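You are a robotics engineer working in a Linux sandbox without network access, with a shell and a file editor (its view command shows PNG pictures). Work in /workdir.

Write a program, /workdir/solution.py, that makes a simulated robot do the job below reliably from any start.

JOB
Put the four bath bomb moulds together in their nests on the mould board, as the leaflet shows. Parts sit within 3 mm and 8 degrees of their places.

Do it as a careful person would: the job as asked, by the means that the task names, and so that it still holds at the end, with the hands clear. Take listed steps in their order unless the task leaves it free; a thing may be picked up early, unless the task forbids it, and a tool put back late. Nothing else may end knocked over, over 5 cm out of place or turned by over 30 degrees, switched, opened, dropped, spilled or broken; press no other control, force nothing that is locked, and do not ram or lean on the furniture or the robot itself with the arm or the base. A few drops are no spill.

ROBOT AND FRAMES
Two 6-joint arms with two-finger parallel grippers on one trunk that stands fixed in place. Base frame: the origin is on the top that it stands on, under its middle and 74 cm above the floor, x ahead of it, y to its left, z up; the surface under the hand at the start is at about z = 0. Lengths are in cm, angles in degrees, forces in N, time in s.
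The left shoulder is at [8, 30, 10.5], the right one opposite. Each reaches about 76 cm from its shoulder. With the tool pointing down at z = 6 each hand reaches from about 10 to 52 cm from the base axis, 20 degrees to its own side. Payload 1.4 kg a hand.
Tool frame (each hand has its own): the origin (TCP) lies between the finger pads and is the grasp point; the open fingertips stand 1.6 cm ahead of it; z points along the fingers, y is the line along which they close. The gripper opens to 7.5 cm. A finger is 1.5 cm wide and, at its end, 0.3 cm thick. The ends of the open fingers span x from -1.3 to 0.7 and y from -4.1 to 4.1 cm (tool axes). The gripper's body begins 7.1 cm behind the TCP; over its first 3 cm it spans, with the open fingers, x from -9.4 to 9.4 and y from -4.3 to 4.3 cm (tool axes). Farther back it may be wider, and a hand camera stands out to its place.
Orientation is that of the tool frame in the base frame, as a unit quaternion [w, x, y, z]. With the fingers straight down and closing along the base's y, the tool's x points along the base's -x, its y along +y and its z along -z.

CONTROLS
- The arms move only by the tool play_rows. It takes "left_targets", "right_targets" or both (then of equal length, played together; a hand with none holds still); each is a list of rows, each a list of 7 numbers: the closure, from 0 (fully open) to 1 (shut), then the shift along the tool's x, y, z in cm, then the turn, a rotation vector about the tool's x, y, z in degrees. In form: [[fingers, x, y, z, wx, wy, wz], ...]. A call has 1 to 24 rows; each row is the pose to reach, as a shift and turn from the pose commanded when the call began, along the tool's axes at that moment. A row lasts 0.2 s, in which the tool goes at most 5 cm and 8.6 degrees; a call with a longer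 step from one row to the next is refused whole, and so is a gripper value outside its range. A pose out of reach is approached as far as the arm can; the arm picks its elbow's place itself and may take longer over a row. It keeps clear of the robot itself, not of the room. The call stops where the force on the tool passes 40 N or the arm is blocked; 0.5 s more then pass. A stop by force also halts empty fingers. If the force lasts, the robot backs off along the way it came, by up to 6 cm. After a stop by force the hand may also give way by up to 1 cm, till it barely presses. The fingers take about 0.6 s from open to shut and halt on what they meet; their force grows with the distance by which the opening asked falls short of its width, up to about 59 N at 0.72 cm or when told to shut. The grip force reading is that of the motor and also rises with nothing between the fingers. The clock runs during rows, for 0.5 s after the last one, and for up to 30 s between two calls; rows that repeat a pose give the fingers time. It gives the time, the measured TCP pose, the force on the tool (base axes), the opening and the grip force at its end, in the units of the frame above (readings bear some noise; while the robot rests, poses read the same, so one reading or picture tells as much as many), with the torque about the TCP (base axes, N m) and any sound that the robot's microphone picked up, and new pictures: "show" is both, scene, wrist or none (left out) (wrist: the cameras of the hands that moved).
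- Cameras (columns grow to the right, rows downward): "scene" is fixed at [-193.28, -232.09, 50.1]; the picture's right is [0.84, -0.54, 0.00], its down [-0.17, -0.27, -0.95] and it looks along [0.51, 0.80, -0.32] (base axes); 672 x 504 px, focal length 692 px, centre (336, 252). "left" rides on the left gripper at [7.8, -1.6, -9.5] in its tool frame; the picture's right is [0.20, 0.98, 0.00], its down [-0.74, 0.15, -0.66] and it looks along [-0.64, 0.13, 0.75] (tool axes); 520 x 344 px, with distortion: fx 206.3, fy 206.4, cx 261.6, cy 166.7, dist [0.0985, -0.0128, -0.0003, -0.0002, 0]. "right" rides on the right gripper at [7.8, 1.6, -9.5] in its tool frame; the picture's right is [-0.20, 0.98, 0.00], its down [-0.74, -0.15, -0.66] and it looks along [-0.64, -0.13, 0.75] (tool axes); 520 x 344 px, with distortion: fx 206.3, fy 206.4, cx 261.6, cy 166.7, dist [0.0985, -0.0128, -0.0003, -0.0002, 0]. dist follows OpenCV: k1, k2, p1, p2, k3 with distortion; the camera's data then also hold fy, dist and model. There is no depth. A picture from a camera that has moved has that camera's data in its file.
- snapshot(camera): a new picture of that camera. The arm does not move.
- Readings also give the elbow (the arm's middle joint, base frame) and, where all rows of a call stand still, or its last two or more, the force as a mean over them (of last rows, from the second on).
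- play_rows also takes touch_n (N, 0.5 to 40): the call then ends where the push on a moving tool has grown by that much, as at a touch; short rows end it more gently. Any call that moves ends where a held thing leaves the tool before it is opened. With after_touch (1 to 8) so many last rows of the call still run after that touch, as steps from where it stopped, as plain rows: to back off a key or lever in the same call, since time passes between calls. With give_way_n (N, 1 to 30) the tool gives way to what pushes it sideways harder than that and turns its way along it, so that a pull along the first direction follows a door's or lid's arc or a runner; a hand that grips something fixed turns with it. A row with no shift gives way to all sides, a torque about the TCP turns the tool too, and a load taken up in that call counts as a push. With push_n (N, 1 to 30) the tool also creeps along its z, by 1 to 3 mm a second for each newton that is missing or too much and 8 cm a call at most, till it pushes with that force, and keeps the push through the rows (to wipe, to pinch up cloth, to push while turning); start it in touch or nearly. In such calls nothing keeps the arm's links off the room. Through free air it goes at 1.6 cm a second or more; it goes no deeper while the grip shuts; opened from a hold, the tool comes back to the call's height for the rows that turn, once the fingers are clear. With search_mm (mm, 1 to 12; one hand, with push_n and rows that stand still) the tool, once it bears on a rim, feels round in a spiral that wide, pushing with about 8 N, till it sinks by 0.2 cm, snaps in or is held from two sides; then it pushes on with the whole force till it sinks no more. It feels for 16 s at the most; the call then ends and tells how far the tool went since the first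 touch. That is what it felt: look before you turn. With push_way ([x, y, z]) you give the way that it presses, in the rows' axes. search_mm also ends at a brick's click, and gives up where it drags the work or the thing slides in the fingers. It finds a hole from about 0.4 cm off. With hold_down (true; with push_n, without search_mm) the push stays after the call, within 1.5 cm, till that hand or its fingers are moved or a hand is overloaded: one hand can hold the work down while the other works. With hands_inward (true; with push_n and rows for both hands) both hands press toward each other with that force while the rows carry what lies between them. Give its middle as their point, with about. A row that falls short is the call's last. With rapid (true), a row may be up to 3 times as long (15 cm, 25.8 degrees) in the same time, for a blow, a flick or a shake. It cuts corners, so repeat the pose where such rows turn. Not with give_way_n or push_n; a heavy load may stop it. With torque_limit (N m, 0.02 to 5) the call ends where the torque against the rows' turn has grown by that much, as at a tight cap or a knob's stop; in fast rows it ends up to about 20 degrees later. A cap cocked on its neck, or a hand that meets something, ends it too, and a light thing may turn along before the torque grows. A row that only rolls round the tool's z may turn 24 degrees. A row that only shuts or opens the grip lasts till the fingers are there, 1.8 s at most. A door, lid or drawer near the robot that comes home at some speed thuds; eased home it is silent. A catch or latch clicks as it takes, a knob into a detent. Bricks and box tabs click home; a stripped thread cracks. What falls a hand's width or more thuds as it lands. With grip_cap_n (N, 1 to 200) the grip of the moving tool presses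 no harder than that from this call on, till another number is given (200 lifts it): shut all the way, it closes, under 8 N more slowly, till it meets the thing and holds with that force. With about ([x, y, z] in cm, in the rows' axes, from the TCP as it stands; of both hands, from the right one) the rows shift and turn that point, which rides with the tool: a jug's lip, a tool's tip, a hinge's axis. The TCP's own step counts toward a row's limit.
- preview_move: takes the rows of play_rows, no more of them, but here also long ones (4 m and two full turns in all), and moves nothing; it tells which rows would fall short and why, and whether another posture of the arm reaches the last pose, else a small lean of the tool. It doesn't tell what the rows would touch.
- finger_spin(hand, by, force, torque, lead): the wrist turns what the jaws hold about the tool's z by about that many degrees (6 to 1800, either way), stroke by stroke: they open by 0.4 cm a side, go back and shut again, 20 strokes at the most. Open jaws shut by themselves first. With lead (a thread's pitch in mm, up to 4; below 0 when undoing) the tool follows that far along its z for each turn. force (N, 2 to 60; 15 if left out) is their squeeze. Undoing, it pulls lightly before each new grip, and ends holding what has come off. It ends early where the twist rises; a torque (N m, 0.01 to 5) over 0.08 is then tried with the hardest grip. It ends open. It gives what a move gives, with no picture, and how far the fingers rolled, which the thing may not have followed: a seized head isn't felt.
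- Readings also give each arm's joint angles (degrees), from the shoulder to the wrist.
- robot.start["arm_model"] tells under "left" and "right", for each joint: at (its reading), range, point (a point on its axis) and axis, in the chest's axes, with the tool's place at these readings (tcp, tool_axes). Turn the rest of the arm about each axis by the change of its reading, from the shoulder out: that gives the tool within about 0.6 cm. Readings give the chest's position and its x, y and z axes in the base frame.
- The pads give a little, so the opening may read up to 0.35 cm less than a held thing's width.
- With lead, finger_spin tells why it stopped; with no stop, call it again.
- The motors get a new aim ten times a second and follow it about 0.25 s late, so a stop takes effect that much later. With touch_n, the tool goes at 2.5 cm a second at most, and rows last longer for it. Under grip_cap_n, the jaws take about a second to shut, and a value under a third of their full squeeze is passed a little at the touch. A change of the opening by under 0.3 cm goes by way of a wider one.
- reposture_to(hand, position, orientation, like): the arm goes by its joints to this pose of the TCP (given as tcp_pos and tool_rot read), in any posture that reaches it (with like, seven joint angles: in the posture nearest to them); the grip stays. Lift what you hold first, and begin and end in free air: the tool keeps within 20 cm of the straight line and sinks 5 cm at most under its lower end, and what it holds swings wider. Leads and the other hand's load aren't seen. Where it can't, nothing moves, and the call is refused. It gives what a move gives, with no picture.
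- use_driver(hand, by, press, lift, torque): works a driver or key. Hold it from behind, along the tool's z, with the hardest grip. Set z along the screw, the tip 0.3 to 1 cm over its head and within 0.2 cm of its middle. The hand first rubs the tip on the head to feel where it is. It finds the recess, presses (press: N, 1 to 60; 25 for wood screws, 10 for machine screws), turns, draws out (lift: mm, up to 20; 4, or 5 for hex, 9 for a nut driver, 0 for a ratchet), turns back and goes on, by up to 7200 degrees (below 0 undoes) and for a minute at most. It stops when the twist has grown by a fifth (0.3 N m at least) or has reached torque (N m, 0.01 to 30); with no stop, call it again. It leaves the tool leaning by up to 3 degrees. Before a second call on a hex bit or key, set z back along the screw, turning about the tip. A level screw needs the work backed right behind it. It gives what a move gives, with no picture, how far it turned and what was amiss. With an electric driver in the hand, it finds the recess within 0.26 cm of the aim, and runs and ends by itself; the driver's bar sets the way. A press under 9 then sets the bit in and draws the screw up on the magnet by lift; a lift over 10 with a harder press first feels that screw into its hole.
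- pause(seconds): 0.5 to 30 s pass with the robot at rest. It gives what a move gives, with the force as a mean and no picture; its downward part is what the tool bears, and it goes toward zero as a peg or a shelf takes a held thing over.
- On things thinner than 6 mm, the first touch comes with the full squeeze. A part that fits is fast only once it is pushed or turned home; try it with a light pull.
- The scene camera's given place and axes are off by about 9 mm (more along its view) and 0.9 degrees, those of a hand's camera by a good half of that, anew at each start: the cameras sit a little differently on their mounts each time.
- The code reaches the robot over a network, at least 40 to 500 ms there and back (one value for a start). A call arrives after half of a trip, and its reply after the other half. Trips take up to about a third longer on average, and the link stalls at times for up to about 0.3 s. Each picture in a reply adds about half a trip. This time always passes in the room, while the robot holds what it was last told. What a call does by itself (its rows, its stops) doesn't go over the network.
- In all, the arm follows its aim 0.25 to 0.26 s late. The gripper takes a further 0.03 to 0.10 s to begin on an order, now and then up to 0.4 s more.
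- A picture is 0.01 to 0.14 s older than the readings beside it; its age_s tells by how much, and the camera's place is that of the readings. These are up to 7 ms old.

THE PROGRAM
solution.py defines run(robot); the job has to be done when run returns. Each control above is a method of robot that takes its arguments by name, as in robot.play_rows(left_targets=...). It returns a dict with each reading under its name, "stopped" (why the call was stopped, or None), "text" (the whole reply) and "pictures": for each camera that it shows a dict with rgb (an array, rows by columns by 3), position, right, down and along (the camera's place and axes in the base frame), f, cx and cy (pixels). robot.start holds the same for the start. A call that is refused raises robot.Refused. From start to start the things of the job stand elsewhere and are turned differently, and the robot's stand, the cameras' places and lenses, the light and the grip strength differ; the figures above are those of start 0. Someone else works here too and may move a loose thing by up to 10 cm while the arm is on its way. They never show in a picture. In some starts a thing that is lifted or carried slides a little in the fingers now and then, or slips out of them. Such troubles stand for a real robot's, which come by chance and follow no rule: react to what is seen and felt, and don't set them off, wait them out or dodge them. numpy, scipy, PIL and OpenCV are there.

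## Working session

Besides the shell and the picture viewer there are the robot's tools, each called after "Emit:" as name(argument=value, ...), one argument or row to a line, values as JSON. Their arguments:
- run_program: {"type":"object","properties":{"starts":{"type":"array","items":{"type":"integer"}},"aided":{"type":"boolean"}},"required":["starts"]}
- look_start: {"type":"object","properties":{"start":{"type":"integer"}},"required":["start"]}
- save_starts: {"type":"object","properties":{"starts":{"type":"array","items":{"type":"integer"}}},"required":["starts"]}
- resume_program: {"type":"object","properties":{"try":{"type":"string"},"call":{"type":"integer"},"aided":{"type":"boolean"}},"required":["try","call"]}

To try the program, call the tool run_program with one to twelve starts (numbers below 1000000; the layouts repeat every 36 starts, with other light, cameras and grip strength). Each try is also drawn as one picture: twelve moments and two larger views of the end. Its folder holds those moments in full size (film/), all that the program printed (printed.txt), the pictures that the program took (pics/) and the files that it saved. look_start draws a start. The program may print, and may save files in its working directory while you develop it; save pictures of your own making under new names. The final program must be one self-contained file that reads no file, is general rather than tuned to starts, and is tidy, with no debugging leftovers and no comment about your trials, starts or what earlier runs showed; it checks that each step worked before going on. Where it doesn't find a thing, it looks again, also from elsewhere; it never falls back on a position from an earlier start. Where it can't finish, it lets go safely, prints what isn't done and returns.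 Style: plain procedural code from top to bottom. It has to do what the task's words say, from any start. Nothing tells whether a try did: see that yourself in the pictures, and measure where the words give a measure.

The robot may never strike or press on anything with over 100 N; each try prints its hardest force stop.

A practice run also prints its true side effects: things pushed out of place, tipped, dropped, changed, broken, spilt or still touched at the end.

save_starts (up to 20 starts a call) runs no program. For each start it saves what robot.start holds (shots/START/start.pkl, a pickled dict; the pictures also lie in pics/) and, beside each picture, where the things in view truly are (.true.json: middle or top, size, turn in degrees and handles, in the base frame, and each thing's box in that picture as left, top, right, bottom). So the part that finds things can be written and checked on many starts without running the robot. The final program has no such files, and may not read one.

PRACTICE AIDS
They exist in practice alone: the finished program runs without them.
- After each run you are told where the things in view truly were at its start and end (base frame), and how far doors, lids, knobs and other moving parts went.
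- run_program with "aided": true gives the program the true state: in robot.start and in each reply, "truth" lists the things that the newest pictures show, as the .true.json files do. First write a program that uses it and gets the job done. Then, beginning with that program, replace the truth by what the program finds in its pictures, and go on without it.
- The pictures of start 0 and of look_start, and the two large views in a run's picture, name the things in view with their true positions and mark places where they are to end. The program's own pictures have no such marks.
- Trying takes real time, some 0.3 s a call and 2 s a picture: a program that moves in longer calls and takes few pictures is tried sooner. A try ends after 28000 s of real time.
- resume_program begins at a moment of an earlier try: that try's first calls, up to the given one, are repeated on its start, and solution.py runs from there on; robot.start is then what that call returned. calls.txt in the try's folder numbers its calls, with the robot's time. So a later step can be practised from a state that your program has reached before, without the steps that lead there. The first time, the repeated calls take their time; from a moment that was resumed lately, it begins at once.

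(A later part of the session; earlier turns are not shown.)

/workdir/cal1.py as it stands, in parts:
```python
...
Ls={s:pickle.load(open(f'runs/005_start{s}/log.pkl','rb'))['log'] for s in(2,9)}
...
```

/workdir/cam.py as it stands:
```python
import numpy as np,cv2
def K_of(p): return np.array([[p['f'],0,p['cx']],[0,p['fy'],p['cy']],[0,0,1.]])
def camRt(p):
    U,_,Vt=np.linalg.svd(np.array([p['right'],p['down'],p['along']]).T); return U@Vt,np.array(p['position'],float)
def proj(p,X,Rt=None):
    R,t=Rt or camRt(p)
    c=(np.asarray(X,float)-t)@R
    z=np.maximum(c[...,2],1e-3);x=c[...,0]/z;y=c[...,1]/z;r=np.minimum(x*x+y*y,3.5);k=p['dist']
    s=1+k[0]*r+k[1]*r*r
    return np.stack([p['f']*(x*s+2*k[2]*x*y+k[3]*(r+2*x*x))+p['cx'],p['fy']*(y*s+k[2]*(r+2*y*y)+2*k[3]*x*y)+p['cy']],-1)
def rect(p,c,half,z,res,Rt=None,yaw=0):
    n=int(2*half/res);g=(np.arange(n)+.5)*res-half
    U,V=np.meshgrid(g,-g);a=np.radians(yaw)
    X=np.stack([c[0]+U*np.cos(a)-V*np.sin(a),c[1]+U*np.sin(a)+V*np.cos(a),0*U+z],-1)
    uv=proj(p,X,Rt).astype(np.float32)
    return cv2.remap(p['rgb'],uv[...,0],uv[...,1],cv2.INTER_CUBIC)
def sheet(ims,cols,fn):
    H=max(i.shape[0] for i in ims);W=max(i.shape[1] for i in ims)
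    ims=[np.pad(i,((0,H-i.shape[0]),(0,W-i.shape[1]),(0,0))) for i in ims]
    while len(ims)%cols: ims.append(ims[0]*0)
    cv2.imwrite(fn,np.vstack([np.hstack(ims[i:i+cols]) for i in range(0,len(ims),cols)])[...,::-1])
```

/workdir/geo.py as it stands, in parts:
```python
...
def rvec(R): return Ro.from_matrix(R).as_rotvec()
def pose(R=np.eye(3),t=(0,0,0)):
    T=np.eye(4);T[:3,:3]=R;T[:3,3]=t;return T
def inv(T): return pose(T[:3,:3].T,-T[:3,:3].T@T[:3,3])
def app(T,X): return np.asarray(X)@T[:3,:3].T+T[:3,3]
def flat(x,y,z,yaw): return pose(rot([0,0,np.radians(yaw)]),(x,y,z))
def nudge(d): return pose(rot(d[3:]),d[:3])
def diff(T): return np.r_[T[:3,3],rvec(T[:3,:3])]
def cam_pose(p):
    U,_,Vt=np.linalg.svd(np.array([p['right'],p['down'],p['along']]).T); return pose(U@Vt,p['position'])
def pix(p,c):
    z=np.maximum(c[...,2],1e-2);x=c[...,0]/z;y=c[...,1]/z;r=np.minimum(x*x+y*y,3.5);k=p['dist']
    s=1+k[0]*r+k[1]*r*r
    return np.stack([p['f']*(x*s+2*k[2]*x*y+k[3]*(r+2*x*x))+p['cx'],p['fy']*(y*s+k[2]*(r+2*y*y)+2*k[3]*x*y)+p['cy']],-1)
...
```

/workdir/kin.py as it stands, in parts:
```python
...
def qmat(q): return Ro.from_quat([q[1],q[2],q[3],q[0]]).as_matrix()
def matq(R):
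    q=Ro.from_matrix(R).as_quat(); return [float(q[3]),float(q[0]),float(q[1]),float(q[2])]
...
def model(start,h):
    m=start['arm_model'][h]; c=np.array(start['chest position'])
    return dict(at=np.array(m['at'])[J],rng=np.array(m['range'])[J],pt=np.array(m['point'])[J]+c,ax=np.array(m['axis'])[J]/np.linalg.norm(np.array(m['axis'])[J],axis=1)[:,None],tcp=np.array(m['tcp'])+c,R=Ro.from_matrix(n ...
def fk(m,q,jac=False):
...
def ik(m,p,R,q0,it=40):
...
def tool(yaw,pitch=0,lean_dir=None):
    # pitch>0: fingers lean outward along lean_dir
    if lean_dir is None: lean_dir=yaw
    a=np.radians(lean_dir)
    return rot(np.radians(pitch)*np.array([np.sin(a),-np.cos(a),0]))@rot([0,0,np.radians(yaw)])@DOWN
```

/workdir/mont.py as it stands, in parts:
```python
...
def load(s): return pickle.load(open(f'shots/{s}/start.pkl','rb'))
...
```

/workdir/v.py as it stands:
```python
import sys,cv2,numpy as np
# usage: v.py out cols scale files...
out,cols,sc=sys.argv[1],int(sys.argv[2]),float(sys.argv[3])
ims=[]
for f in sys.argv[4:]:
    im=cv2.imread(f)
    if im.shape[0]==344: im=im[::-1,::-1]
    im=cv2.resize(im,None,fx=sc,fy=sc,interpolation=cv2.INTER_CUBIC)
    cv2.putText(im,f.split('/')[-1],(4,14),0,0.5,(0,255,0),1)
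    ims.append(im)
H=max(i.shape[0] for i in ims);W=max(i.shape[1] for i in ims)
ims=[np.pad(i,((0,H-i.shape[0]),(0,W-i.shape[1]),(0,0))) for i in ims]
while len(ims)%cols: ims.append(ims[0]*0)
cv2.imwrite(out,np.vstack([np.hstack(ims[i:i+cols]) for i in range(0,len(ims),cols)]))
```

View /workdir/tmp/m.png

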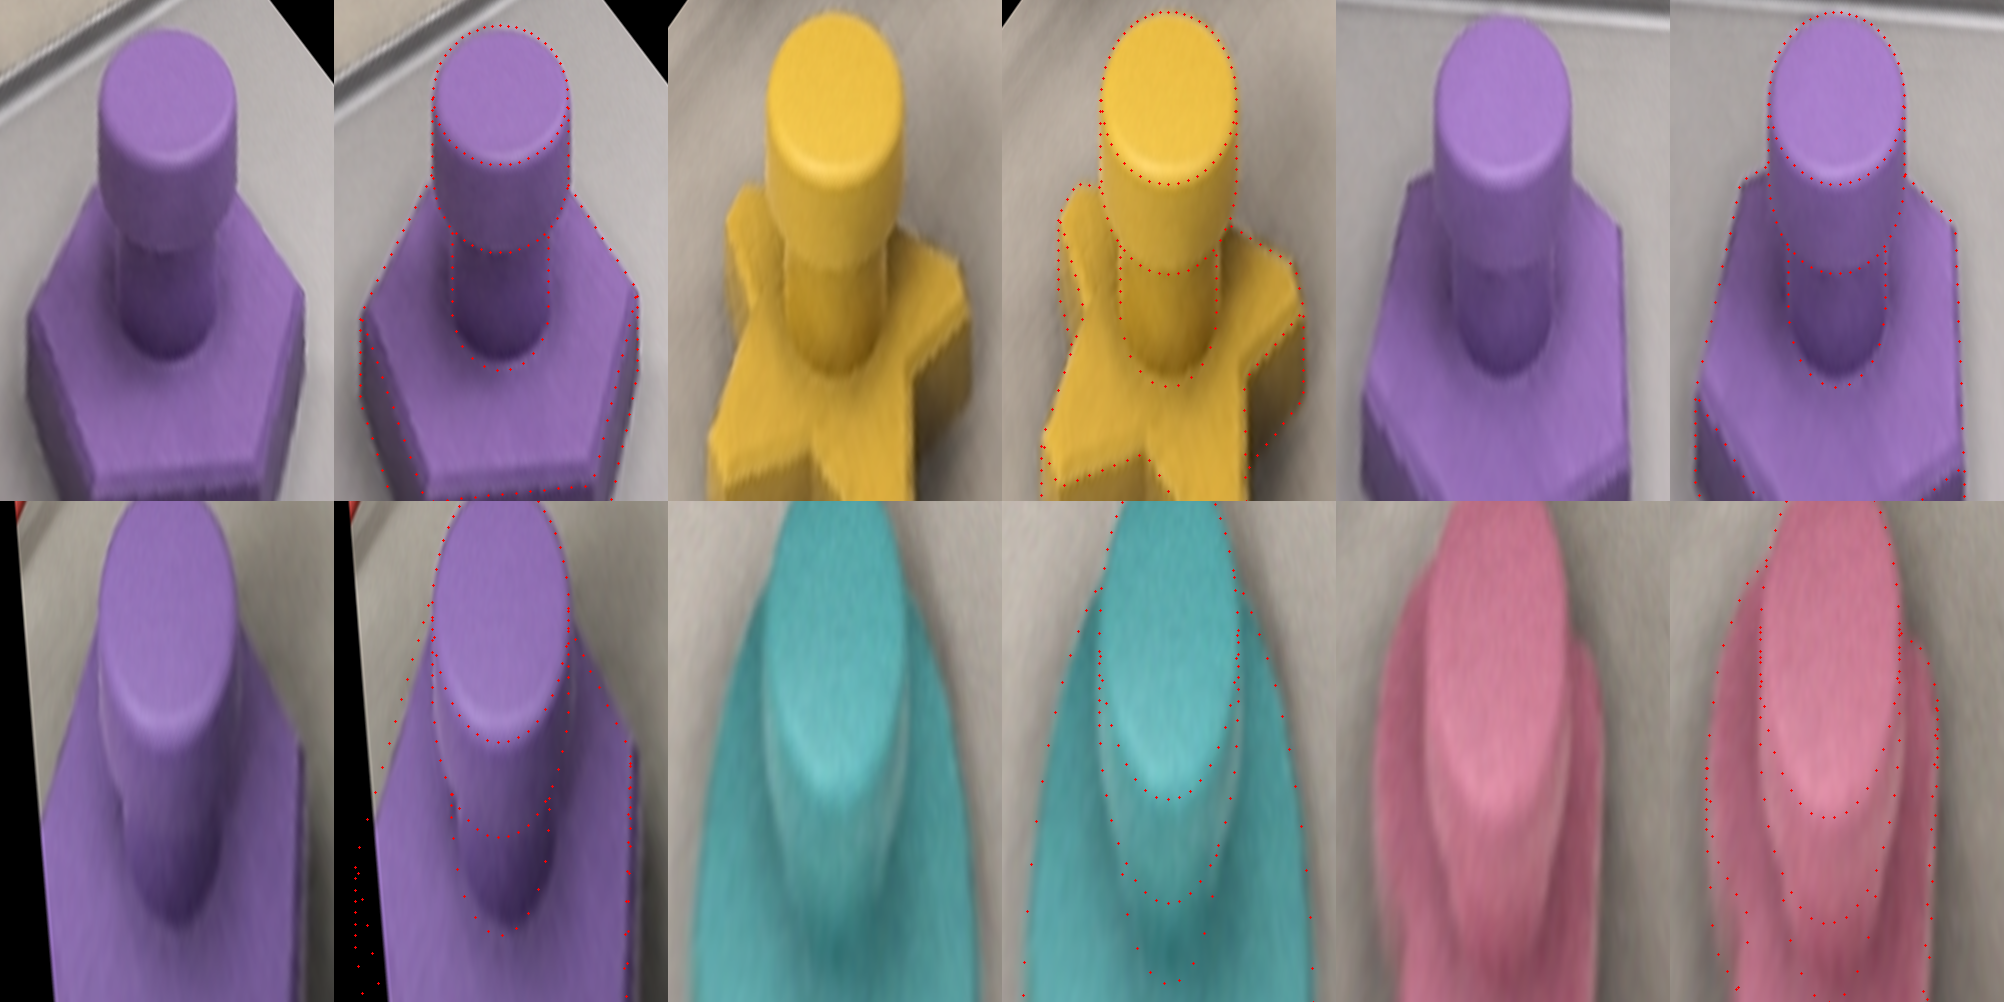

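```bash
cd /workdir; export OMP_NUM_THREADS=1 OPENBLAS_NUM_THREADS=1; cat > err1.py <<'E'
from cal1 import *
import kin
from scipy.optimize import least_squares
views=pickle.load(open('tmp/views2.pkl','rb'))
for s0,h in((2,'right'),(9,'right'),(9,'left')):
    st=pickle.load(open(f'runs/005_start{s0}/log.pkl','rb'))['start'];m=kin.model(st,h)
    rows=[]
    for s,i,f,k,C in views:
        l=Ls[s][i]
        if s!=s0 or l['h']!=h or f=='round': continue
        t=[t for t in l['truth'] if t['name']==(f+' mould '+k if k else 'mould board')][0]
        W=flat(*t['centre'][:2],t['foot_top_z'][0],t['yaw'])
        if f=='star': W=W@flat(0,-.15,0,0)
        Tr=pose(kin.qmat(l['r'][h+'_tool_rot']),l['r'][h+'_tcp_pos']);Cr=cam_pose(l['pic'])
        q=np.array(l['r'][h+'_joint angles'])[kin.J];qp=np.array(Ls[s][i-1]['r'][h+'_joint angles'])[kin.J]
        rows.append((i,f,W,C,Tr,Cr,q,qp))
    X0=inv(rows[0][4])@rows[0][5]
    print(s0,h,'error of tool (mount nominal), base axes')
    for i,f,W,C,Tr,Cr,q,qp in rows:
        Tt=W@inv(C)@inv(X0)
        if f=='board': print(i,q.round(0),Tt[:3,3]-Tr[:3,3],np.degrees(rvec(Tt[:3,:3]@Tr[:3,:3].T)),'tool',np.degrees(rvec(Tr[:3,:3].T@Tt[:3,:3])))
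    def res(x,mode):
        o=[]
        for i,f,W,C,Tr,Cr,q,qp in rows:
            p,R,P,A=kin.fk(m,q,True);cg=p-R@[4,0,15]
            tq=np.array([A[j]@np.cross(cg-P[j],[0,0,-1]) for j in range(6)])/30
            dq=x[6:12]+(mode>0)*x[12:18]*tq+(mode>1)*x[18:24]*np.sign(q-qp)
            p1,R1=kin.fk(m,q+dq);E=pose(R1,p1)@inv(pose(R,p))
            d=diff(inv(W)@E@Cr@nudge(x[:6])@C)
            o.append(d*[1,1,1,57.3,57.3,57.3]/([.05,.05,.05,.2,.2,.2] if f=='board' else [.1,.1,.15,1,1,1]))
        return np.r_[np.ravel(o),x[:3]/.5,x[3:6]/.01,x[6:]/3]
    for mode in(0,1,2):
        r=least_squares(res,np.zeros(24),args=(mode,),loss='soft_l1');e=r.fun[:-24].reshape(-1,6);b=np.array([w[1]=='board' for w in rows])
        print(mode,r.x[:3],np.degrees(r.x[3:6]),r.x[6:12],r.x[12:18],r.x[18:]);print('   rms board',e[b].std(0)*[.05,.05,.05,.2,.2,.2],'parts',e[~b].std(0)*[.1,.1,.15,1,1,1])
E
python3 err1.py
```

```text
2 right error of tool (mount nominal), base axes
1 [37. 43. 56. 81. 90. 58.] [ 0.2  -0.89  0.62] [-2.72  2.01  2.54] tool [ 3.26  0.91 -2.53]
2 [ 44.  36.  57.  81. 103.  64.] [ 0.09 -1.16  0.52] [-3.48  2.12  2.31] tool [ 3.29  0.69 -3.26]
3 [ 53.  31.  57.  85. 114.  73.] [ 0.13 -1.16  0.43] [-4.45  1.99  2.22] tool [ 3.49  0.22 -4.05]
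4 [44. 45. 53. 74. 95. 30.] [ 0.23 -1.21  0.46] [-3.27  2.08  2.36] tool [ 2.26  2.78 -2.79]
5 [45. 38. 54. 75. 98. 31.] [ 0.26 -1.3   0.42] [-3.34  2.06  2.25] tool [ 2.11  2.79 -2.87]
6 [ 51.  21.  71.  67. 105.  35.] [ 0.27 -1.46  0.28] [-4.02  1.96  2.25] tool [ 2.18  2.85 -3.49]
7 [49. 52. 37. 79. 90.  0.] [-0.28 -2.01 -1.05] [-5.5   4.02  2.3 ] tool [ 0.17  6.78 -2.39]
8 [49. 40. 51. 74. 90.  0.] [ 0.5  -1.34  0.58] [-2.87  1.26  2.22] tool [ 0.32  2.98 -2.4 ]
9 [49. 18. 76. 61. 90.  0.] [ 0.23 -1.44  0.18] [-3.51  1.5   2.35] tool [ 0.09  3.62 -2.65]
10 [ 53.  48.  47.  77.  85. -29.] [ 0.78 -1.33  0.67] [-2.72  1.53  2.21] tool [-1.53  2.9  -1.97]
11 [ 52.  38.  54.  75.  82. -31.] [ 0.49 -1.41  0.41] [-3.06  1.83  2.48] tool [-2.05  3.24 -2.04]
12 [ 46.  21.  71.  67.  75. -34.] [ 0.36 -1.44  0.28] [-2.85  1.77  2.2 ] tool [-2.21  3.04 -1.41]
13 [ 61.  46.  51.  83.  90. -58.] [ 0.82 -1.13  0.6 ] [-3.02  2.35  2.43] tool [-3.51  1.56 -2.41]
14 [ 54.  35.  58.  80.  77. -64.] [ 0.87 -1.51  0.47] [-2.84  2.2   2.2 ] tool [-3.74  1.44 -1.29]
15 [ 45.  30.  58.  84.  66. -72.] [ 0.74 -1.41  0.41] [-2.42  2.3   2.14] tool [-3.78  1.04 -0.62]
0 [ 0.1   0.74 -0.87] [-0.32  0.92  0.27] [-1.24  2.73 -2.84  4.13  0.67 -3.2 ] [0. 0. 0. 0. 0. 0.] [0. 0. 0. 0. 0. 0.]
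   rms board [0.18 0.18 0.22 0.4  0.52 0.12] parts [0.95 0.44 0.24 0.78 0.62 0.45]
1 [ 0.07  0.15 -0.51] [-0.38  0.85  0.27] [-1.24  5.03 -6.52  6.08  0.61 -3.25] [ 0.   -1.05  0.79  5.57 -0.52  0.  ] [0. 0. 0. 0. 0. 0.]
   rms board [0.15 0.15 0.23 0.43 0.6  0.11] parts [0.95 0.48 0.22 0.85 0.57 0.45]
2 [ 0.04  0.09 -0.51] [-0.46  0.83  0.28] [-1.16  6.65 -7.32  6.36  0.66 -3.2 ] [ 0.   -2.    1.12  6.65 -1.69  0.  ] [-0.06  0.17  0.08  0.12 -0.09 -0.03]
   rms board [0.14 0.14 0.22 0.44 0.56 0.1 ] parts [0.89 0.45 0.21 0.9  0.51 0.42]
9 right error of tool (mount nominal), base axes
1 [37. 44. 56. 81. 90. 58.] [ 0.06  0.71 -0.39] [ 1.37 -2.25  1.77] tool [-2.08 -1.62 -1.76]
2 [ 44.  35.  58.  80. 103.  64.] [0.06 0.71 0.03] [ 1.04 -1.82  1.65] tool [-2.01 -1.3  -1.19]
3 [ 52.  30.  58.  84. 114.  72.] [-0.23  1.    0.16] [ 1.11 -1.34  1.66] tool [-2.07 -0.86 -0.88]
4 [44. 45. 51. 76. 95. 31.] [ 0.12  1.   -0.24] [ 1.   -2.07  1.49] tool [-0.72 -2.26 -1.36]
5 [45. 39. 53. 76. 98. 31.] [ 0.15  1.05 -0.01] [ 0.85 -1.98  1.5 ] tool [-0.74 -2.12 -1.37]
6 [ 51.  22.  71.  67. 105.  35.] [-0.16  1.26  0.45] [ 0.85 -1.67  1.53] tool [-1.05 -1.81 -1.21]
7 [49. 52. 38. 80. 90.  0.] [-0.2   1.46 -0.23] [ 1.18 -2.    1.64] tool [ 0.42 -2.22 -1.73]
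8 [48. 40. 52. 74. 90.  0.] [-0.27  1.38  0.03] [ 0.88 -1.9   1.76] tool [ 0.34 -1.92 -1.92]
9 [48. 18. 76. 61. 90.  0.] [-0.17  1.28  0.46] [ 1.1  -2.26  1.5 ] tool [ 0.23 -2.33 -1.76]
10 [ 53.  48.  46.  77.  85. -29.] [-0.5   1.8   0.06] [ 1.55 -2.22  1.59] tool [ 1.72 -1.81 -1.9 ]
11 [ 52.  39.  53.  75.  82. -31.] [-0.44  1.61 -0.07] [ 0.91 -2.19  1.44] tool [ 1.64 -1.15 -1.92]
12 [ 46.  22.  71.  67.  76. -34.] [-0.48  1.57  0.43] [ 0.85 -2.65  1.43] tool [ 1.69 -1.17 -2.36]
13 [ 61.  46.  51.  83.  90. -58.] [-1.1   1.66 -0.52] [ 1.24 -1.21  1.72] tool [ 1.65 -0.51 -1.73]
14 [ 53.  35.  58.  80.  77. -64.] [-0.76  1.56  0.01] [ 1.14 -1.99  1.52] tool [ 1.83 -0.07 -2.06]
15 [ 44.  30.  58.  85.  66. -72.] [-0.65  1.44  0.26] [ 0.78 -2.61  1.14] tool [ 1.95  0.56 -2.15]
0 [-0.02  0.35  0.36] [ 0.13 -0.06  0.  ] [ 1.63 -1.24  2.33 -3.23  0.73 -0.09] [0. 0. 0. 0. 0. 0.] [0. 0. 0. 0. 0. 0.]
   rms board [0.09 0.11 0.22 0.31 0.2  0.13] parts [0.2  0.49 0.26 1.22 1.26 0.22]
1 [0.02 0.53 0.33] [ 0.28 -0.12 -0.11] [ 1.6  -5.32  6.97 -4.31  0.64 -0.08] [-0.    2.48 -3.73  2.21 14.78 -0.01] [0. 0. 0. 0. 0. 0.]
   rms board [0.08 0.07 0.06 0.23 0.36 0.13] parts [0.16 0.5  0.24 1.23 1.15 0.23]
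2 [0.04 0.62 0.26] [ 0.15 -0.11 -0.11] [ 1.58 -4.93  7.08 -4.47  0.61 -0.1 ] [-0.    2.25 -3.6   2.19  7.72 -0.01] [-0.03  0.05  0.01  0.02 -0.14  0.01]
   rms board [0.07 0.06 0.05 0.2  0.37 0.13] parts [0.18 0.52 0.25 1.25 1.12 0.23]
9 left error of tool (mount nominal), base axes
41 [ 60.  41.  59.  79.  90. -57.] [-0.37  0.02 -0.24] [ 0.54  0.45 -3.19] tool [0.67 0.24 3.19]
42 [ 52.  31.  65.  77.  76. -64.] [-0.3   0.21 -0.1 ] [ 0.38 -0.2  -2.97] tool [0.76 0.41 2.88]
43 [ 42.  26.  64.  83.  66. -72.] [-0.25  0.14  0.16] [-0.13 -0.79 -2.68] tool [0.43 0.24 2.75]
44 [ 52.  43.  55.  73.  85. -30.] [-0.14  0.03 -0.12] [ 1.1  -0.11 -3.03] tool [0.26 1.07 3.03]
45 [ 50.  34.  61.  73.  82. -31.] [-0.32 -0.06 -0.01] [ 1.08 -0.54 -3.11] tool [0.12 0.97 3.19]
46 [ 44.  18.  76.  66.  75. -35.] [-0.4  -0.09  0.11] [ 1.15 -1.11 -2.77] tool [0.03 0.96 3.05]
47 [46. 47. 49. 75. 90. -0.] [-0.03 -0.08 -0.13] [ 1.51  0.19 -3.14] tool [-0.36  1.23  3.25]
48 [46. 35. 60. 71. 90. -0.] [-0.04 -0.01 -0.05] [ 1.76 -0.13 -2.98] tool [-0.49  1.19  3.22]
49 [46. 15. 80. 60. 90. -0.] [-0.21 -0.01  0.06] [ 2.18 -0.58 -2.87] tool [-0.52  1.19  3.41]
50 [42. 40. 60. 71. 95. 30.] [-0.03 -0.19  0.01] [ 1.61  0.67 -3.44] tool [-0.84  0.99  3.63]
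51 [44. 34. 60. 73. 98. 31.] [ 0.06  0.02 -0.07] [ 1.98  0.92 -3.04] tool [-0.93  1.29  3.39]
52 [ 49.  18.  76.  66. 104.  35.] [-0.08  0.02 -0.07] [ 2.85  0.6  -2.89] tool [-1.21  1.19  3.73]
53 [35. 39. 63. 78. 90. 58.] [0.42 0.03 0.28] [ 0.76  0.58 -3.05] tool [-0.92  0.21  3.05]
54 [ 42.  31.  65.  78. 103.  64.] [ 0.16 -0.05  0.1 ] [ 1.99  1.47 -2.82] tool [-1.61  0.59  3.35]
55 [ 51.  26.  64.  83. 114.  73.] [-0.03 -0.24  0.07] [ 2.76  1.84 -2.76] tool [-1.82  0.58  3.87]
0 [-0.51  0.54 -0.31] [-0.32  0.21  0.53] [-0.21  0.61  0.58  0.06 -0.24 -3.14] [0. 0. 0. 0. 0. 0.] [0. 0. 0. 0. 0. 0.]
   rms board [0.07 0.08 0.08 0.17 0.12 0.1 ] parts [0.12 0.27 0.17 0.59 0.68 0.31]
1 [-0.52  0.51 -0.26] [-0.33  0.2   0.54] [-0.24 -0.2   1.52 -0.08 -0.25 -3.16] [ 0.    0.53 -1.02  3.46  0.92 -0.  ] [0. 0. 0. 0. 0. 0.]
   rms board [0.06 0.08 0.06 0.15 0.13 0.1 ] parts [0.17 0.25 0.2  0.56 0.88 0.31]
2 [-0.5   0.65 -0.4 ] [-0.33  0.19  0.53] [-0.22  0.02  2.36 -0.43 -0.22 -3.12] [ 0.    0.41 -1.57  2.63  1.64 -0.02] [-0.12  0.04  0.04 -0.02 -0.06 -0.09]
   rms board [0.05 0.07 0.06 0.15 0.12 0.13] parts [0.15 0.27 0.19 0.57 0.82 0.26]
```

```bash
cd /workdir; cat > e3.py <<'E'
def run(robot):
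    np.set_printoptions(precision=2,suppress=True,linewidth=150)
    M={h:model(robot.start,h) for h in('left','right')}
    log=[];last={}
    def go(h,p,yaw,pi):
        R=tool(yaw,pi)
        q,e=ik(M[h],np.array(p,float),R,[0,20,80,60,90,0])
        if e>0.05: print('no ik',p,yaw,pi);return False
        try: last['r']=robot.reposture_to(hand=h,position=[float(x) for x in p],orientation=matq(R),like=[float(x) for x in np.insert(q,2,0)])
        except robot.Refused as e: print('refused',e);return False
        return True
    def snap(h,tag):
        s=robot.snapshot(camera=h)
        log.append(dict(h=h,tag=tag,r={k:v for k,v in last['r'].items() if k not in('text','truth')},pic=s['pictures'][h],truth=s['truth']))
    def rows(h,rw,**k):
        last['r']=robot.play_rows(**{h+'_targets':rw},**k);return last['r']
    for h,sg in(('right',-1),('left',1)):
        go(h,[30,30*sg,22],0,70)
        for c in(0,.2,.4,.6,.8,1):
            r=rows(h,[[c,0,0,0,0,0,0]]);print(c,r[h+'_grip_width'],r[h+'_grasp_force'],r['time']);snap(h,'open')
        rows(h,[[0,0,0,0,0,0,0]])
    go('right',[24,-16,22],90,50)
    for yaw in(0,-45,-90,-135,-175):
        if go('left',[22,4,13],yaw,0): snap('right','see')
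    go('left',[22,4,13],-90,0)
    go('right',[24,-12,14],90,65);snap('right','see')
    go('left',[22,4,13],0,0);snap('right','see')
    go('left',[28,28,16],0,10)
    go('right',[30,-6,12],40,10)
    rows('right',[[0,0,0,z,0,0,0] for z in(1,2,3,4)])
    p0=np.array(last['r']['right_tcp_pos']);R0=qmat(last['r']['right_tool_rot']);cmd=np.zeros(3)
    for ax in range(3):
        for st in [.1]*6+[-.1]*8+[.2]*3+[-.4]:
            d=np.eye(3)[ax]*st;cmd+=d
            r=rows('right',[[0,*map(float,d),0,0,0]])
            print('cmd',cmd,'got',R0.T@(r['right_tcp_pos']-p0),np.degrees(Ro.from_matrix(R0.T@qmat(r['right_tool_rot'])).as_rotvec()),r['right_contact_force'],r['time'])
    for k in range(3):
        r=robot.pause(seconds=1);print('pause',R0.T@(r['right_tcp_pos']-p0))
    pickle.dump(dict(log=log,start={k:v for k,v in robot.start.items()}),open('log.pkl','wb'))
E
cat kin.py e3.py > solution.py
```

```text
(no output)
```

Emit:
run_program(
  starts=[9],
  aided=true,
)

```text
start 9: the program ran to its end; ended at 100 s after 104 calls; force stops 0; side effects: none; picture: runs/006_start9/film.png
truly, at the start (base frame, cm): mould board middle [33.4, 1.0, 0.9], turned -90.0 degrees; heart mould base middle [15.0, 31.8, 0.7], turned -109.0 degrees; heart mould sleeve middle [26.7, -29.4, 2.6], turned -50.0 degrees; heart mould plunger middle [12.3, -11.5, 2.7], turned 15.0 degrees; star mould base middle [35.2, -22.9, 1.1], turned -33.0 degrees; star mould sleeve middle [51.7, 29.8, 2.2], turned 8.0 degrees; star mould plunger middle [31.6, 40.0, 2.7], turned -145.0 degrees; round mould plunger middle [16.0, -3.3, 2.7], turned 117.0 degrees; hexagon mould cup middle [31.7, -41.4, 2.2], turned -5.0 degrees; hexagon mould plunger middle [35.7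, 28.2, 3.1], turned 56.0 degrees; sleeve pan middle [32.4, 24.5, 0.6], turned -90.0 degrees; plunger pan middle [32.4, -22.5, 0.6], turned -90.0 degrees; red hose plug middle [37.2, 46.0, 4.5], turned -90.0 degrees; blue hose plug middle [37.2, 51.5, 4.5], turned -90.0 degrees; mould leaflet middle [52.9, 1.0, 13.3], turned -90.0 degrees; red air hose middle [24.1, 55.0, 1.1]
truly, at the end (base frame, cm): mould board middle [33.4, 1.0, 0.9], turned -90.0 degrees; heart mould base middle [15.0, 31.8, 0.7], turned -109.0 degrees; heart mould sleeve middle [26.7, -29.4, 2.6], turned -50.0 degrees; heart mould plunger middle [12.3, -11.5, 2.7], turned 15.0 degrees; star mould sleeve middle [51.7, 29.8, 2.2], turned 8.0 degrees; star mould plunger middle [31.6, 40.0, 2.7], turned -145.0 degrees; round mould cup middle [26.0, 32.2, 2.6], turned 10.0 degrees; round mould plunger middle [16.0, -3.3, 2.7], turned 117.0 degrees; hexagon mould cup middle [31.7, -41.4, 2.2], turned -5.0 degrees; hexagon mould plunger middle [35.7, 28.2, 3.1], turned 56.0 degrees; sleeve pan middle [32.4, 24.5, 0.6], turned -90.0 degrees; plunger pan middle [32.4, -22.5, 0.6], turned -90.0 degrees; mould leaflet middle [52.9, 1.0, 13.3], turned -90.0 degrees; red hose plug middle [37.2, 46.0, 4.5], turned -90.0 degrees; blue hose plug middle [37.2, 51.5, 4.5], turned -90.0 degrees; blue air hose middle [27.6, 55.5, 1.5]
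5
cmd [0.  0.5 0. ] got [0.09 0.53 0.15] [ 0.06  0.15 -0.11] [0.5, -0.7, 0.5] 67.4
cmd [0.  0.4 0. ] got [0.09 0.52 0.15] [ 0.07  0.15 -0.01] [-0.5, -2.0, 0.3] 68.4
cmd [0.  0.3 0. ] got [0.09 0.45 0.14] [ 0.07  0.15 -0.01] [0.2, -0.1, 0.5] 69.3
cmd [0.  0.2 0. ] got [0.09 0.38 0.15] [ 0.07  0.15 -0.01] [-0.3, 0.1, -1.4] 70.3
cmd [0.  0.1 0. ] got [0.05 0.2  0.15] [ 0.07  0.15 -0.01] [-0.5, 0.8, 0.0] 71.2
cmd [0. 0. 0.] got [0.08 0.08 0.14] [0.08 0.14 0.1 ] [-0.2, -0.1, -0.5] 72.2
cmd [ 0.  -0.1  0. ] got [0.08 0.03 0.14] [0.19 0.18 0.09] [0.8, 0.2, 0.6] 73.1
cmd [ 0.  -0.2  0. ] got [ 0.04 -0.08  0.16] [0.19 0.18 0.09] [-0.2, 1.1, 0.7] 74.1
cmd [0. 0. 0.] got [ 0.05 -0.01  0.16] [ 0.18  0.19 -0.02] [0.4, -0.1, 0.7] 75.0
cmd [0.  0.2 0. ] got [0.05 0.1  0.13] [ 0.18  0.19 -0.02] [0.4, -0.6, -0.9] 75.9
cmd [0.  0.4 0. ] got [0.07 0.26 0.15] [ 0.07  0.15 -0.01] [-0.9, -0.6, 0.1] 76.9
cmd [0. 0. 0.] got [0.06 0.06 0.15] [ 0.18  0.19 -0.02] [-0.1, 0.0, 0.3] 77.9
cmd [0.  0.  0.1] got [0.02 0.03 0.19] [ 0.18  0.19 -0.02] [0.5, -0.1, 0.1] 78.8
cmd [0.  0.  0.2] got [0.03 0.05 0.19] [ 0.18  0.19 -0.02] [0.6, 0.6, -0.3] 79.8
cmd [0.  0.  0.3] got [-0.02  0.05  0.24] [ 0.15 -0.07 -0.01] [0.4, 1.3, 0.9] 80.7
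cmd [0.  0.  0.4] got [0.08 0.1  0.4 ] [ 0.07  0.15 -0.01] [1.3, 1.2, 0.4] 81.6
cmd [0.  0.  0.5] got [0.02 0.03 0.49] [0.12 0.04 0.1 ] [-2.0, -1.0, 0.0] 82.6
cmd [0.  0.  0.6] got [0.01 0.08 0.5 ] [ 0.11  0.04 -0.01] [0.5, -0.6, 0.7] 83.5
cmd [0.  0.  0.5] got [0.01 0.06 0.5 ] [ 0.11  0.04 -0.01] [0.5, -0.7, 0.4] 84.5
cmd [0.  0.  0.4] got [0.01 0.04 0.49] [0.12 0.04 0.1 ] [-0.1, 0.0, 0.0] 85.4
cmd [0.  0.  0.3] got [0.02 0.05 0.49] [ 0.11  0.04 -0.01] [-0.3, 0.6, 0.3] 86.3
cmd [0.  0.  0.2] got [0.07 0.05 0.47] [ 0.07  0.15 -0.01] [0.7, 0.1, 0.2] 87.3
cmd [0.  0.  0.1] got [0.16 0.08 0.48] [ 0.1   0.4  -0.01] [-1.8, -2.4, -1.4] 88.2
cmd [0. 0. 0.] got [0.17 0.   0.39] [0.11 0.4  0.1 ] [-1.1, -0.8, -1.4] 89.2
cmd [ 0.   0.  -0.1] got [0.22 0.04 0.33] [ 0.17  0.55 -0.01] [-0.1, -0.5, -0.9] 90.2
cmd [ 0.   0.  -0.2] got [0.22 0.04 0.33] [ 0.17  0.55 -0.01] [-0.1, -0.5, -0.5] 91.1
cmd [0. 0. 0.] got [0.21 0.06 0.35] [ 0.17  0.55 -0.01] [0.0, -0.6, -0.4] 92.1
cmd [0.  0.  0.2] got [0.09 0.02 0.37] [ 0.14  0.29 -0.01] [0.4, 0.1, -0.5] 93.0
cmd [0.  0.  0.4] got [0.04 0.05 0.48] [ 0.18  0.19 -0.02] [-0.3, 0.1, 0.0] 94.0
cmd [0. 0. 0.] got [0.23 0.01 0.4 ] [ 0.17  0.55 -0.01] [-0.6, -1.3, -0.6] 94.9
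pause [0.22 0.01 0.41]
pause [0.21 0.01 0.4 ]
pause [0.21 0.01 0.39]
```

```bash
cd /workdir; d=$(ls -d runs/*start9 | tail -1); echo $d; head -45 $d/printed.txt; python3 v.py tmp/m.png 3 1.25 $(ls $d/pics/*right.png | tail -7) $(ls $d/pics/*right.png | sed -n '2p;7p')
```

```text
runs/006_start9
0 7.51 0.0 2.8
0.2 5.98 0.1 4.3
0.4 4.49 0.0 5.8
0.6 2.99 0.1 7.3
0.8 1.5 0.1 8.8
1 0.0 44.1 10.3
0 7.51 0.0 15.1
0.2 5.98 0.0 16.6
0.4 4.49 0.1 18.1
0.6 2.99 0.1 19.8
0.8 1.5 0.0 21.3
1 0.0 44.6 22.8
cmd [0.1 0.  0. ] got [ 0.02 -0.    0.02] [0. 0. 0.] [0.4, -0.4, 0.8] 44.7
cmd [0.2 0.  0. ] got [ 0.23 -0.01  0.2 ] [ 0.14  0.29 -0.01] [1.2, 0.5, 0.0] 45.6
cmd [0.3 0.  0. ] got [0.35 0.   0.25] [ 0.1   0.4  -0.01] [1.2, -0.1, -0.1] 46.6
cmd [0.4 0.  0. ] got [ 0.44 -0.03  0.32] [ 0.17  0.55 -0.01] [1.2, 0.3, 0.1] 47.5
cmd [0.5 0.  0. ] got [0.64 0.02 0.32] [ 0.17  0.55 -0.01] [1.1, 1.3, -0.2] 48.5
cmd [0.6 0.  0. ] got [ 0.65 -0.    0.35] [ 0.13  0.65 -0.01] [0.8, -0.5, 0.7] 49.4
cmd [0.5 0.  0. ] got [ 0.65 -0.    0.35] [ 0.13  0.65 -0.01] [0.4, 0.8, -0.1] 50.4
cmd [0.4 0.  0. ] got [ 0.64 -0.01  0.35] [ 0.13  0.65 -0.01] [0.5, -0.7, 0.3] 51.3
cmd [0.3 0.  0. ] got [ 0.53 -0.01  0.28] [ 0.1   0.4  -0.01] [-0.8, -0.7, -0.2] 52.3
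cmd [0.2 0.  0. ] got [ 0.36 -0.02  0.2 ] [ 0.07  0.15 -0.01] [-0.5, -0.3, -0.1] 53.2
cmd [0.1 0.  0. ] got [ 0.24 -0.    0.2 ] [0.08 0.14 0.1 ] [-1.6, -2.5, -1.8] 54.2
cmd [0. 0. 0.] got [ 0.19 -0.01  0.21] [0.08 0.14 0.1 ] [-0.6, -1.1, -0.9] 55.1
cmd [-0.1  0.   0. ] got [0.02 0.02 0.2 ] [ 0.11  0.04 -0.01] [0.1, -0.5, -1.2] 56.1
cmd [-0.2  0.   0. ] got [-0.07  0.01  0.18] [0.12 0.04 0.1 ] [-0.4, -2.2, 0.1] 57.0
cmd [0. 0. 0.] got [-0.06  0.03  0.17] [ 0.11  0.04 -0.01] [0.1, -0.4, 1.0] 58.0
cmd [0.2 0.  0. ] got [0.26 0.03 0.33] [ 0.17  0.55 -0.01] [2.1, 1.4, 0.5] 58.9
cmd [0.4 0.  0. ] got [ 0.42 -0.03  0.32] [ 0.17  0.55 -0.01] [0.4, 0.3, -0.3] 59.9
cmd [0. 0. 0.] got [ 0.26 -0.1   0.24] [0.12 0.4  0.25] [-1.9, -2.0, -1.6] 60.8
cmd [0.  0.1 0. ] got [0.12 0.04 0.2 ] [ 0.18  0.19 -0.02] [-0.6, 0.2, -0.8] 61.7
cmd [0.  0.2 0. ] got [0.13 0.13 0.18] [ 0.18  0.19 -0.02] [-0.7, -0.5, -0.2] 62.7
cmd [0.  0.3 0. ] got [0.1  0.23 0.17] [ 0.07  0.15 -0.01] [-0.1, -0.2, 0.7] 63.6
cmd [0.  0.4 0. ] got [0.1  0.33 0.2 ] [ 0.06  0.15 -0.11] [-1.3, -0.3, 0.3] 64.6
cmd [0.  0.5 0. ] got [0.08 0.44 0.13] [-0.01 -0.01 -0.15] [0.7, 0.4, 0.2] 65.6
cmd [0.  0.6 0. ] got [0.1  0.57 0.15] [ 0.06  0.15 -0.11] [-0.1, -0.6, 0.1] 66.5
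cmd [0.  0.5 0. ] got [0.09 0.53 0.15] [ 0.06  0.15 -0.11] [0.5, -0.7, 0.5] 67.4
cmd [0.  0.4 0. ] got [0.09 0.52 0.15] [ 0.07  0.15 -0.01] [-0.5, -2.0, 0.3] 68.4
cmd [0.  0.3 0. ] got [0.09 0.45 0.14] [ 0.07  0.15 -0.01] [0.2, -0.1, 0.5] 69.3
cmd [0.  0.2 0. ] got [0.09 0.38 0.15] [ 0.07  0.15 -0.01] [-0.3, 0.1, -1.4] 70.3
cmd [0.  0.1 0. ] got [0.05 0.2  0.15] [ 0.07  0.15 -0.01] [-0.5, 0.8, 0.0] 71.2
cmd [0. 0. 0.] got [0.08 0.08 0.14] [0.08 0.14 0.1 ] [-0.2, -0.1, -0.5] 72.2
cmd [ 0.  -0.1  0. ] got [0.08 0.03 0.14] [0.19 0.18 0.09] [0.8, 0.2, 0.6] 73.1
cmd [ 0.  -0.2  0. ] got [ 0.04 -0.08  0.16] [0.19 0.18 0.09] [-0.2, 1.1, 0.7] 74.1
cmd [0. 0. 0.] got [ 0.05 -0.01  0.16] [ 0.18  0.19 -0.02] [0.4, -0.1, 0.7] 75.0
```

View /workdir/tmp/m.png

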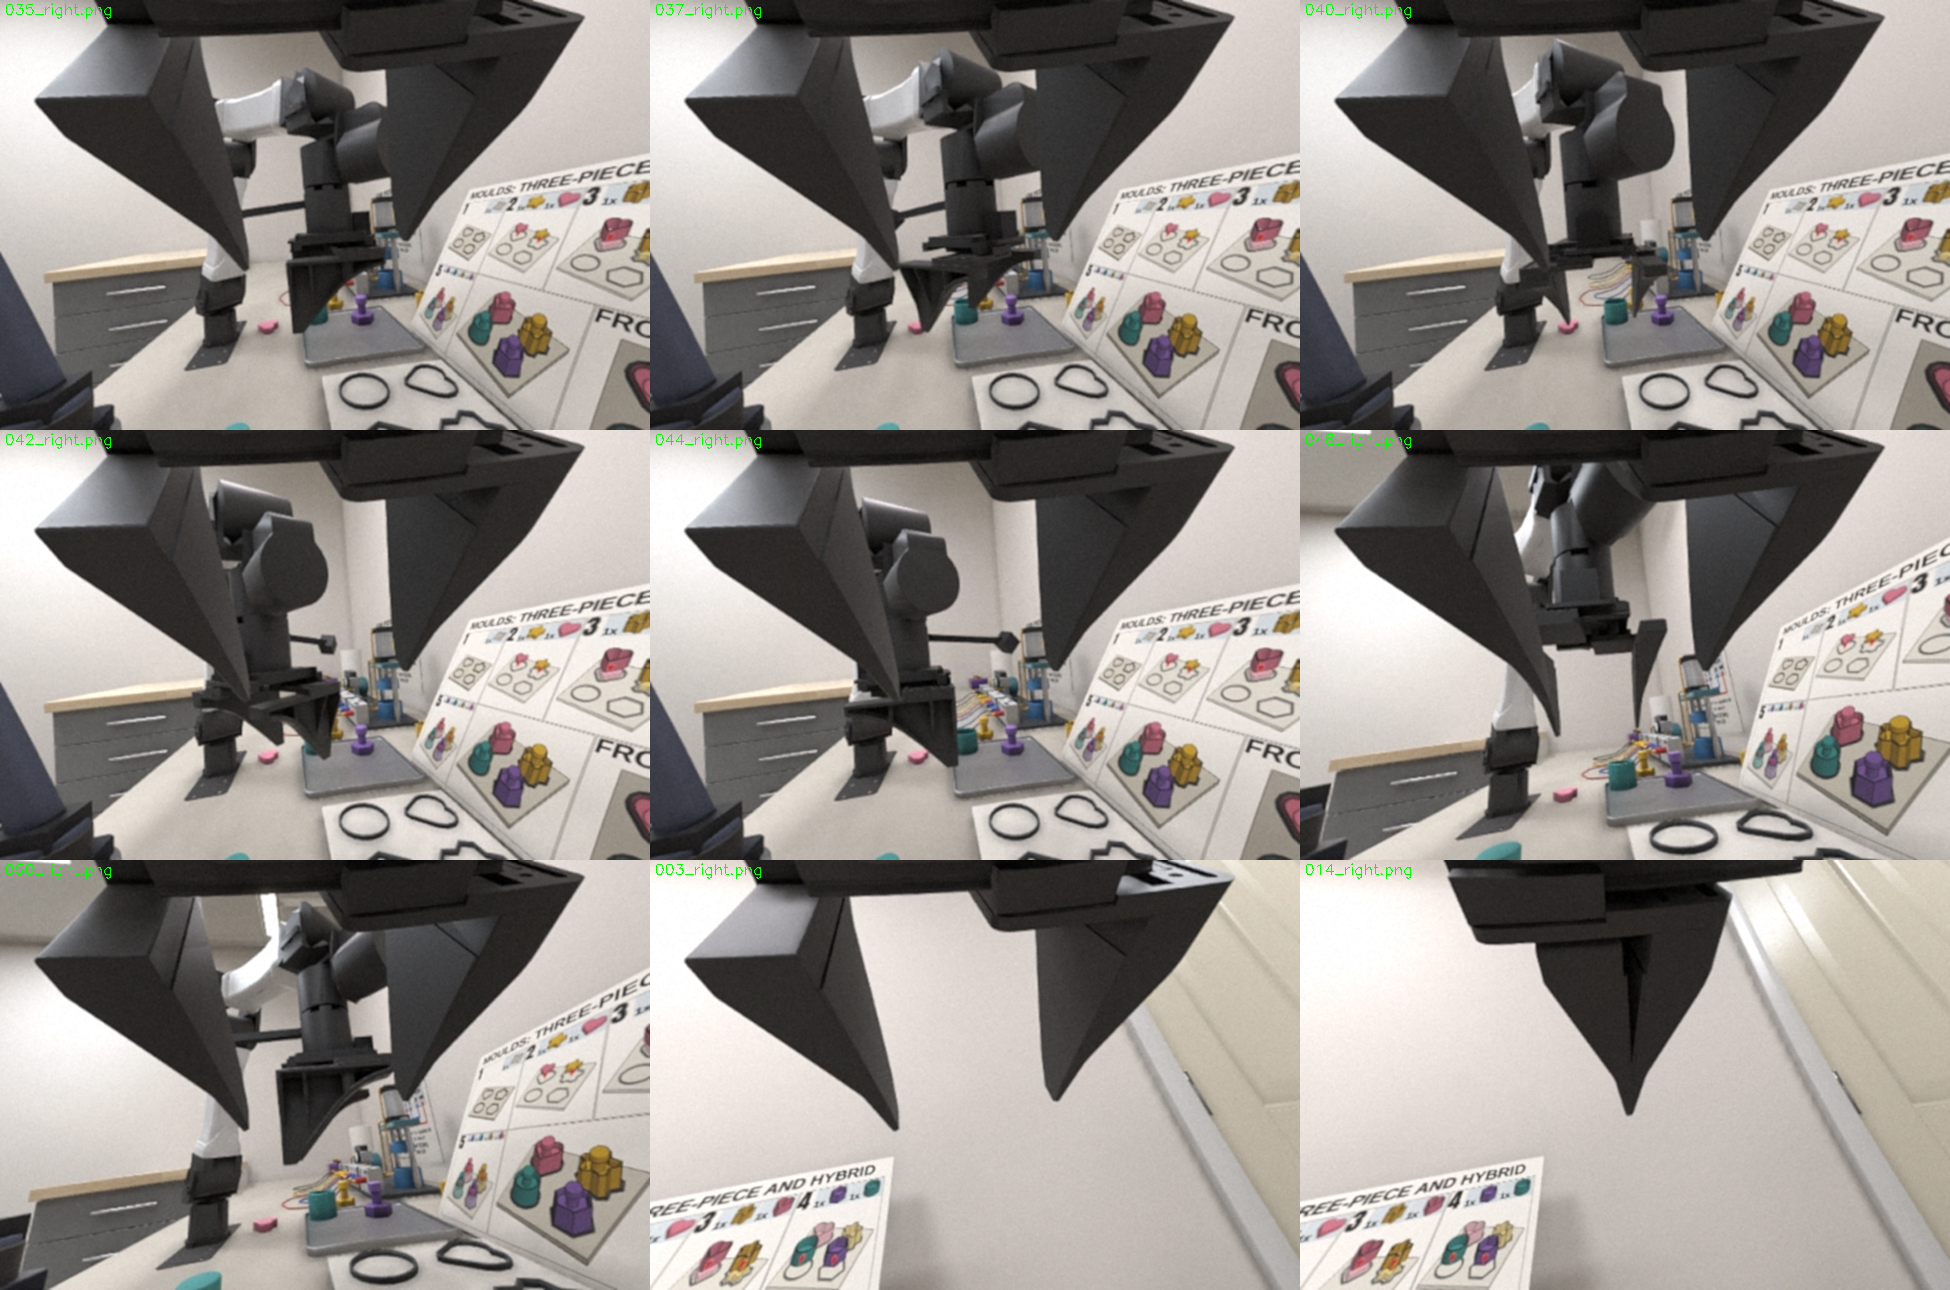

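```bash
cd /workdir; export OMP_NUM_THREADS=1 OPENBLAS_NUM_THREADS=1; rm -f tmp/m.png; python3 - <<'E'
import pickle,kin
from geo import *
from cam import sheet
D=pickle.load(open('runs/006_start9/log.pkl','rb'));L=[l for l in D['log'] if l['tag']=='see']
M={h:kin.model(D['start'],h) for h in('left','right')}
dq=dict(right=[1.63,-1.24,2.33,-3.23,0.73,-0.09],left=[-0.21,0.61,0.58,0.06,-0.24,-3.14])
def corr(l,h):
    q=np.array(l['r'][h+'_joint angles'])[kin.J];p,R=kin.fk(M[h],q);p1,R1=kin.fk(M[h],q+dq[h]);return pose(R1,p1)@inv(pose(R,p))
ims=[]
for i,ax,off in((0,0,-3.75),(6,0,-3.75),(4,0,3.75),(2,1,-4),(5,1,-4)):
    l=L[i];p=l['pic']
    Cw=corr(l,'right')@cam_pose(p)@nudge([-0.02,0.35,0.36,0.002,-0.001,0])
    T=corr(l,'left')@pose(kin.qmat(l['r']['left_tool_rot']),l['r']['left_tcp_pos'])
    res=.04;U,Z=np.meshgrid(np.arange(-13,12,res),np.arange(-20,4,res))
    X=np.stack([U,0*U+off,Z],-1) if ax==0 else np.stack([0*U+off,U,Z],-1)
    uv=pix(p,app(inv(Cw)@T,X)).astype(np.float32)
    im=cv2.remap((255*(p['rgb']/255.)**.55).astype(np.uint8),uv[...,0],uv[...,1],cv2.INTER_CUBIC)
    for u in range(-13,12):
        for z in range(-20,4): cv2.circle(im,(int((u+13)/res),int((z+20)/res)),3 if u%5==0 and z%5==0 else 1,(255,0,0) if u==0 and z==0 else (0,255,0),-1)
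    print(i,(inv(T)@Cw)[:3,3]);ims.append(im)
sheet(ims,3,'tmp/m.png')
E
```

```text
0 [ -2.20966278 -31.95020631  -9.74986292]
6 [ -2.4927986  -27.58601484   1.10536424]
4 [ -0.70821969  31.45280533 -10.11537703]
2 [-31.67520502   1.54876901 -10.02068757]
5 [-27.52656008   2.1395652    1.27787057]
```

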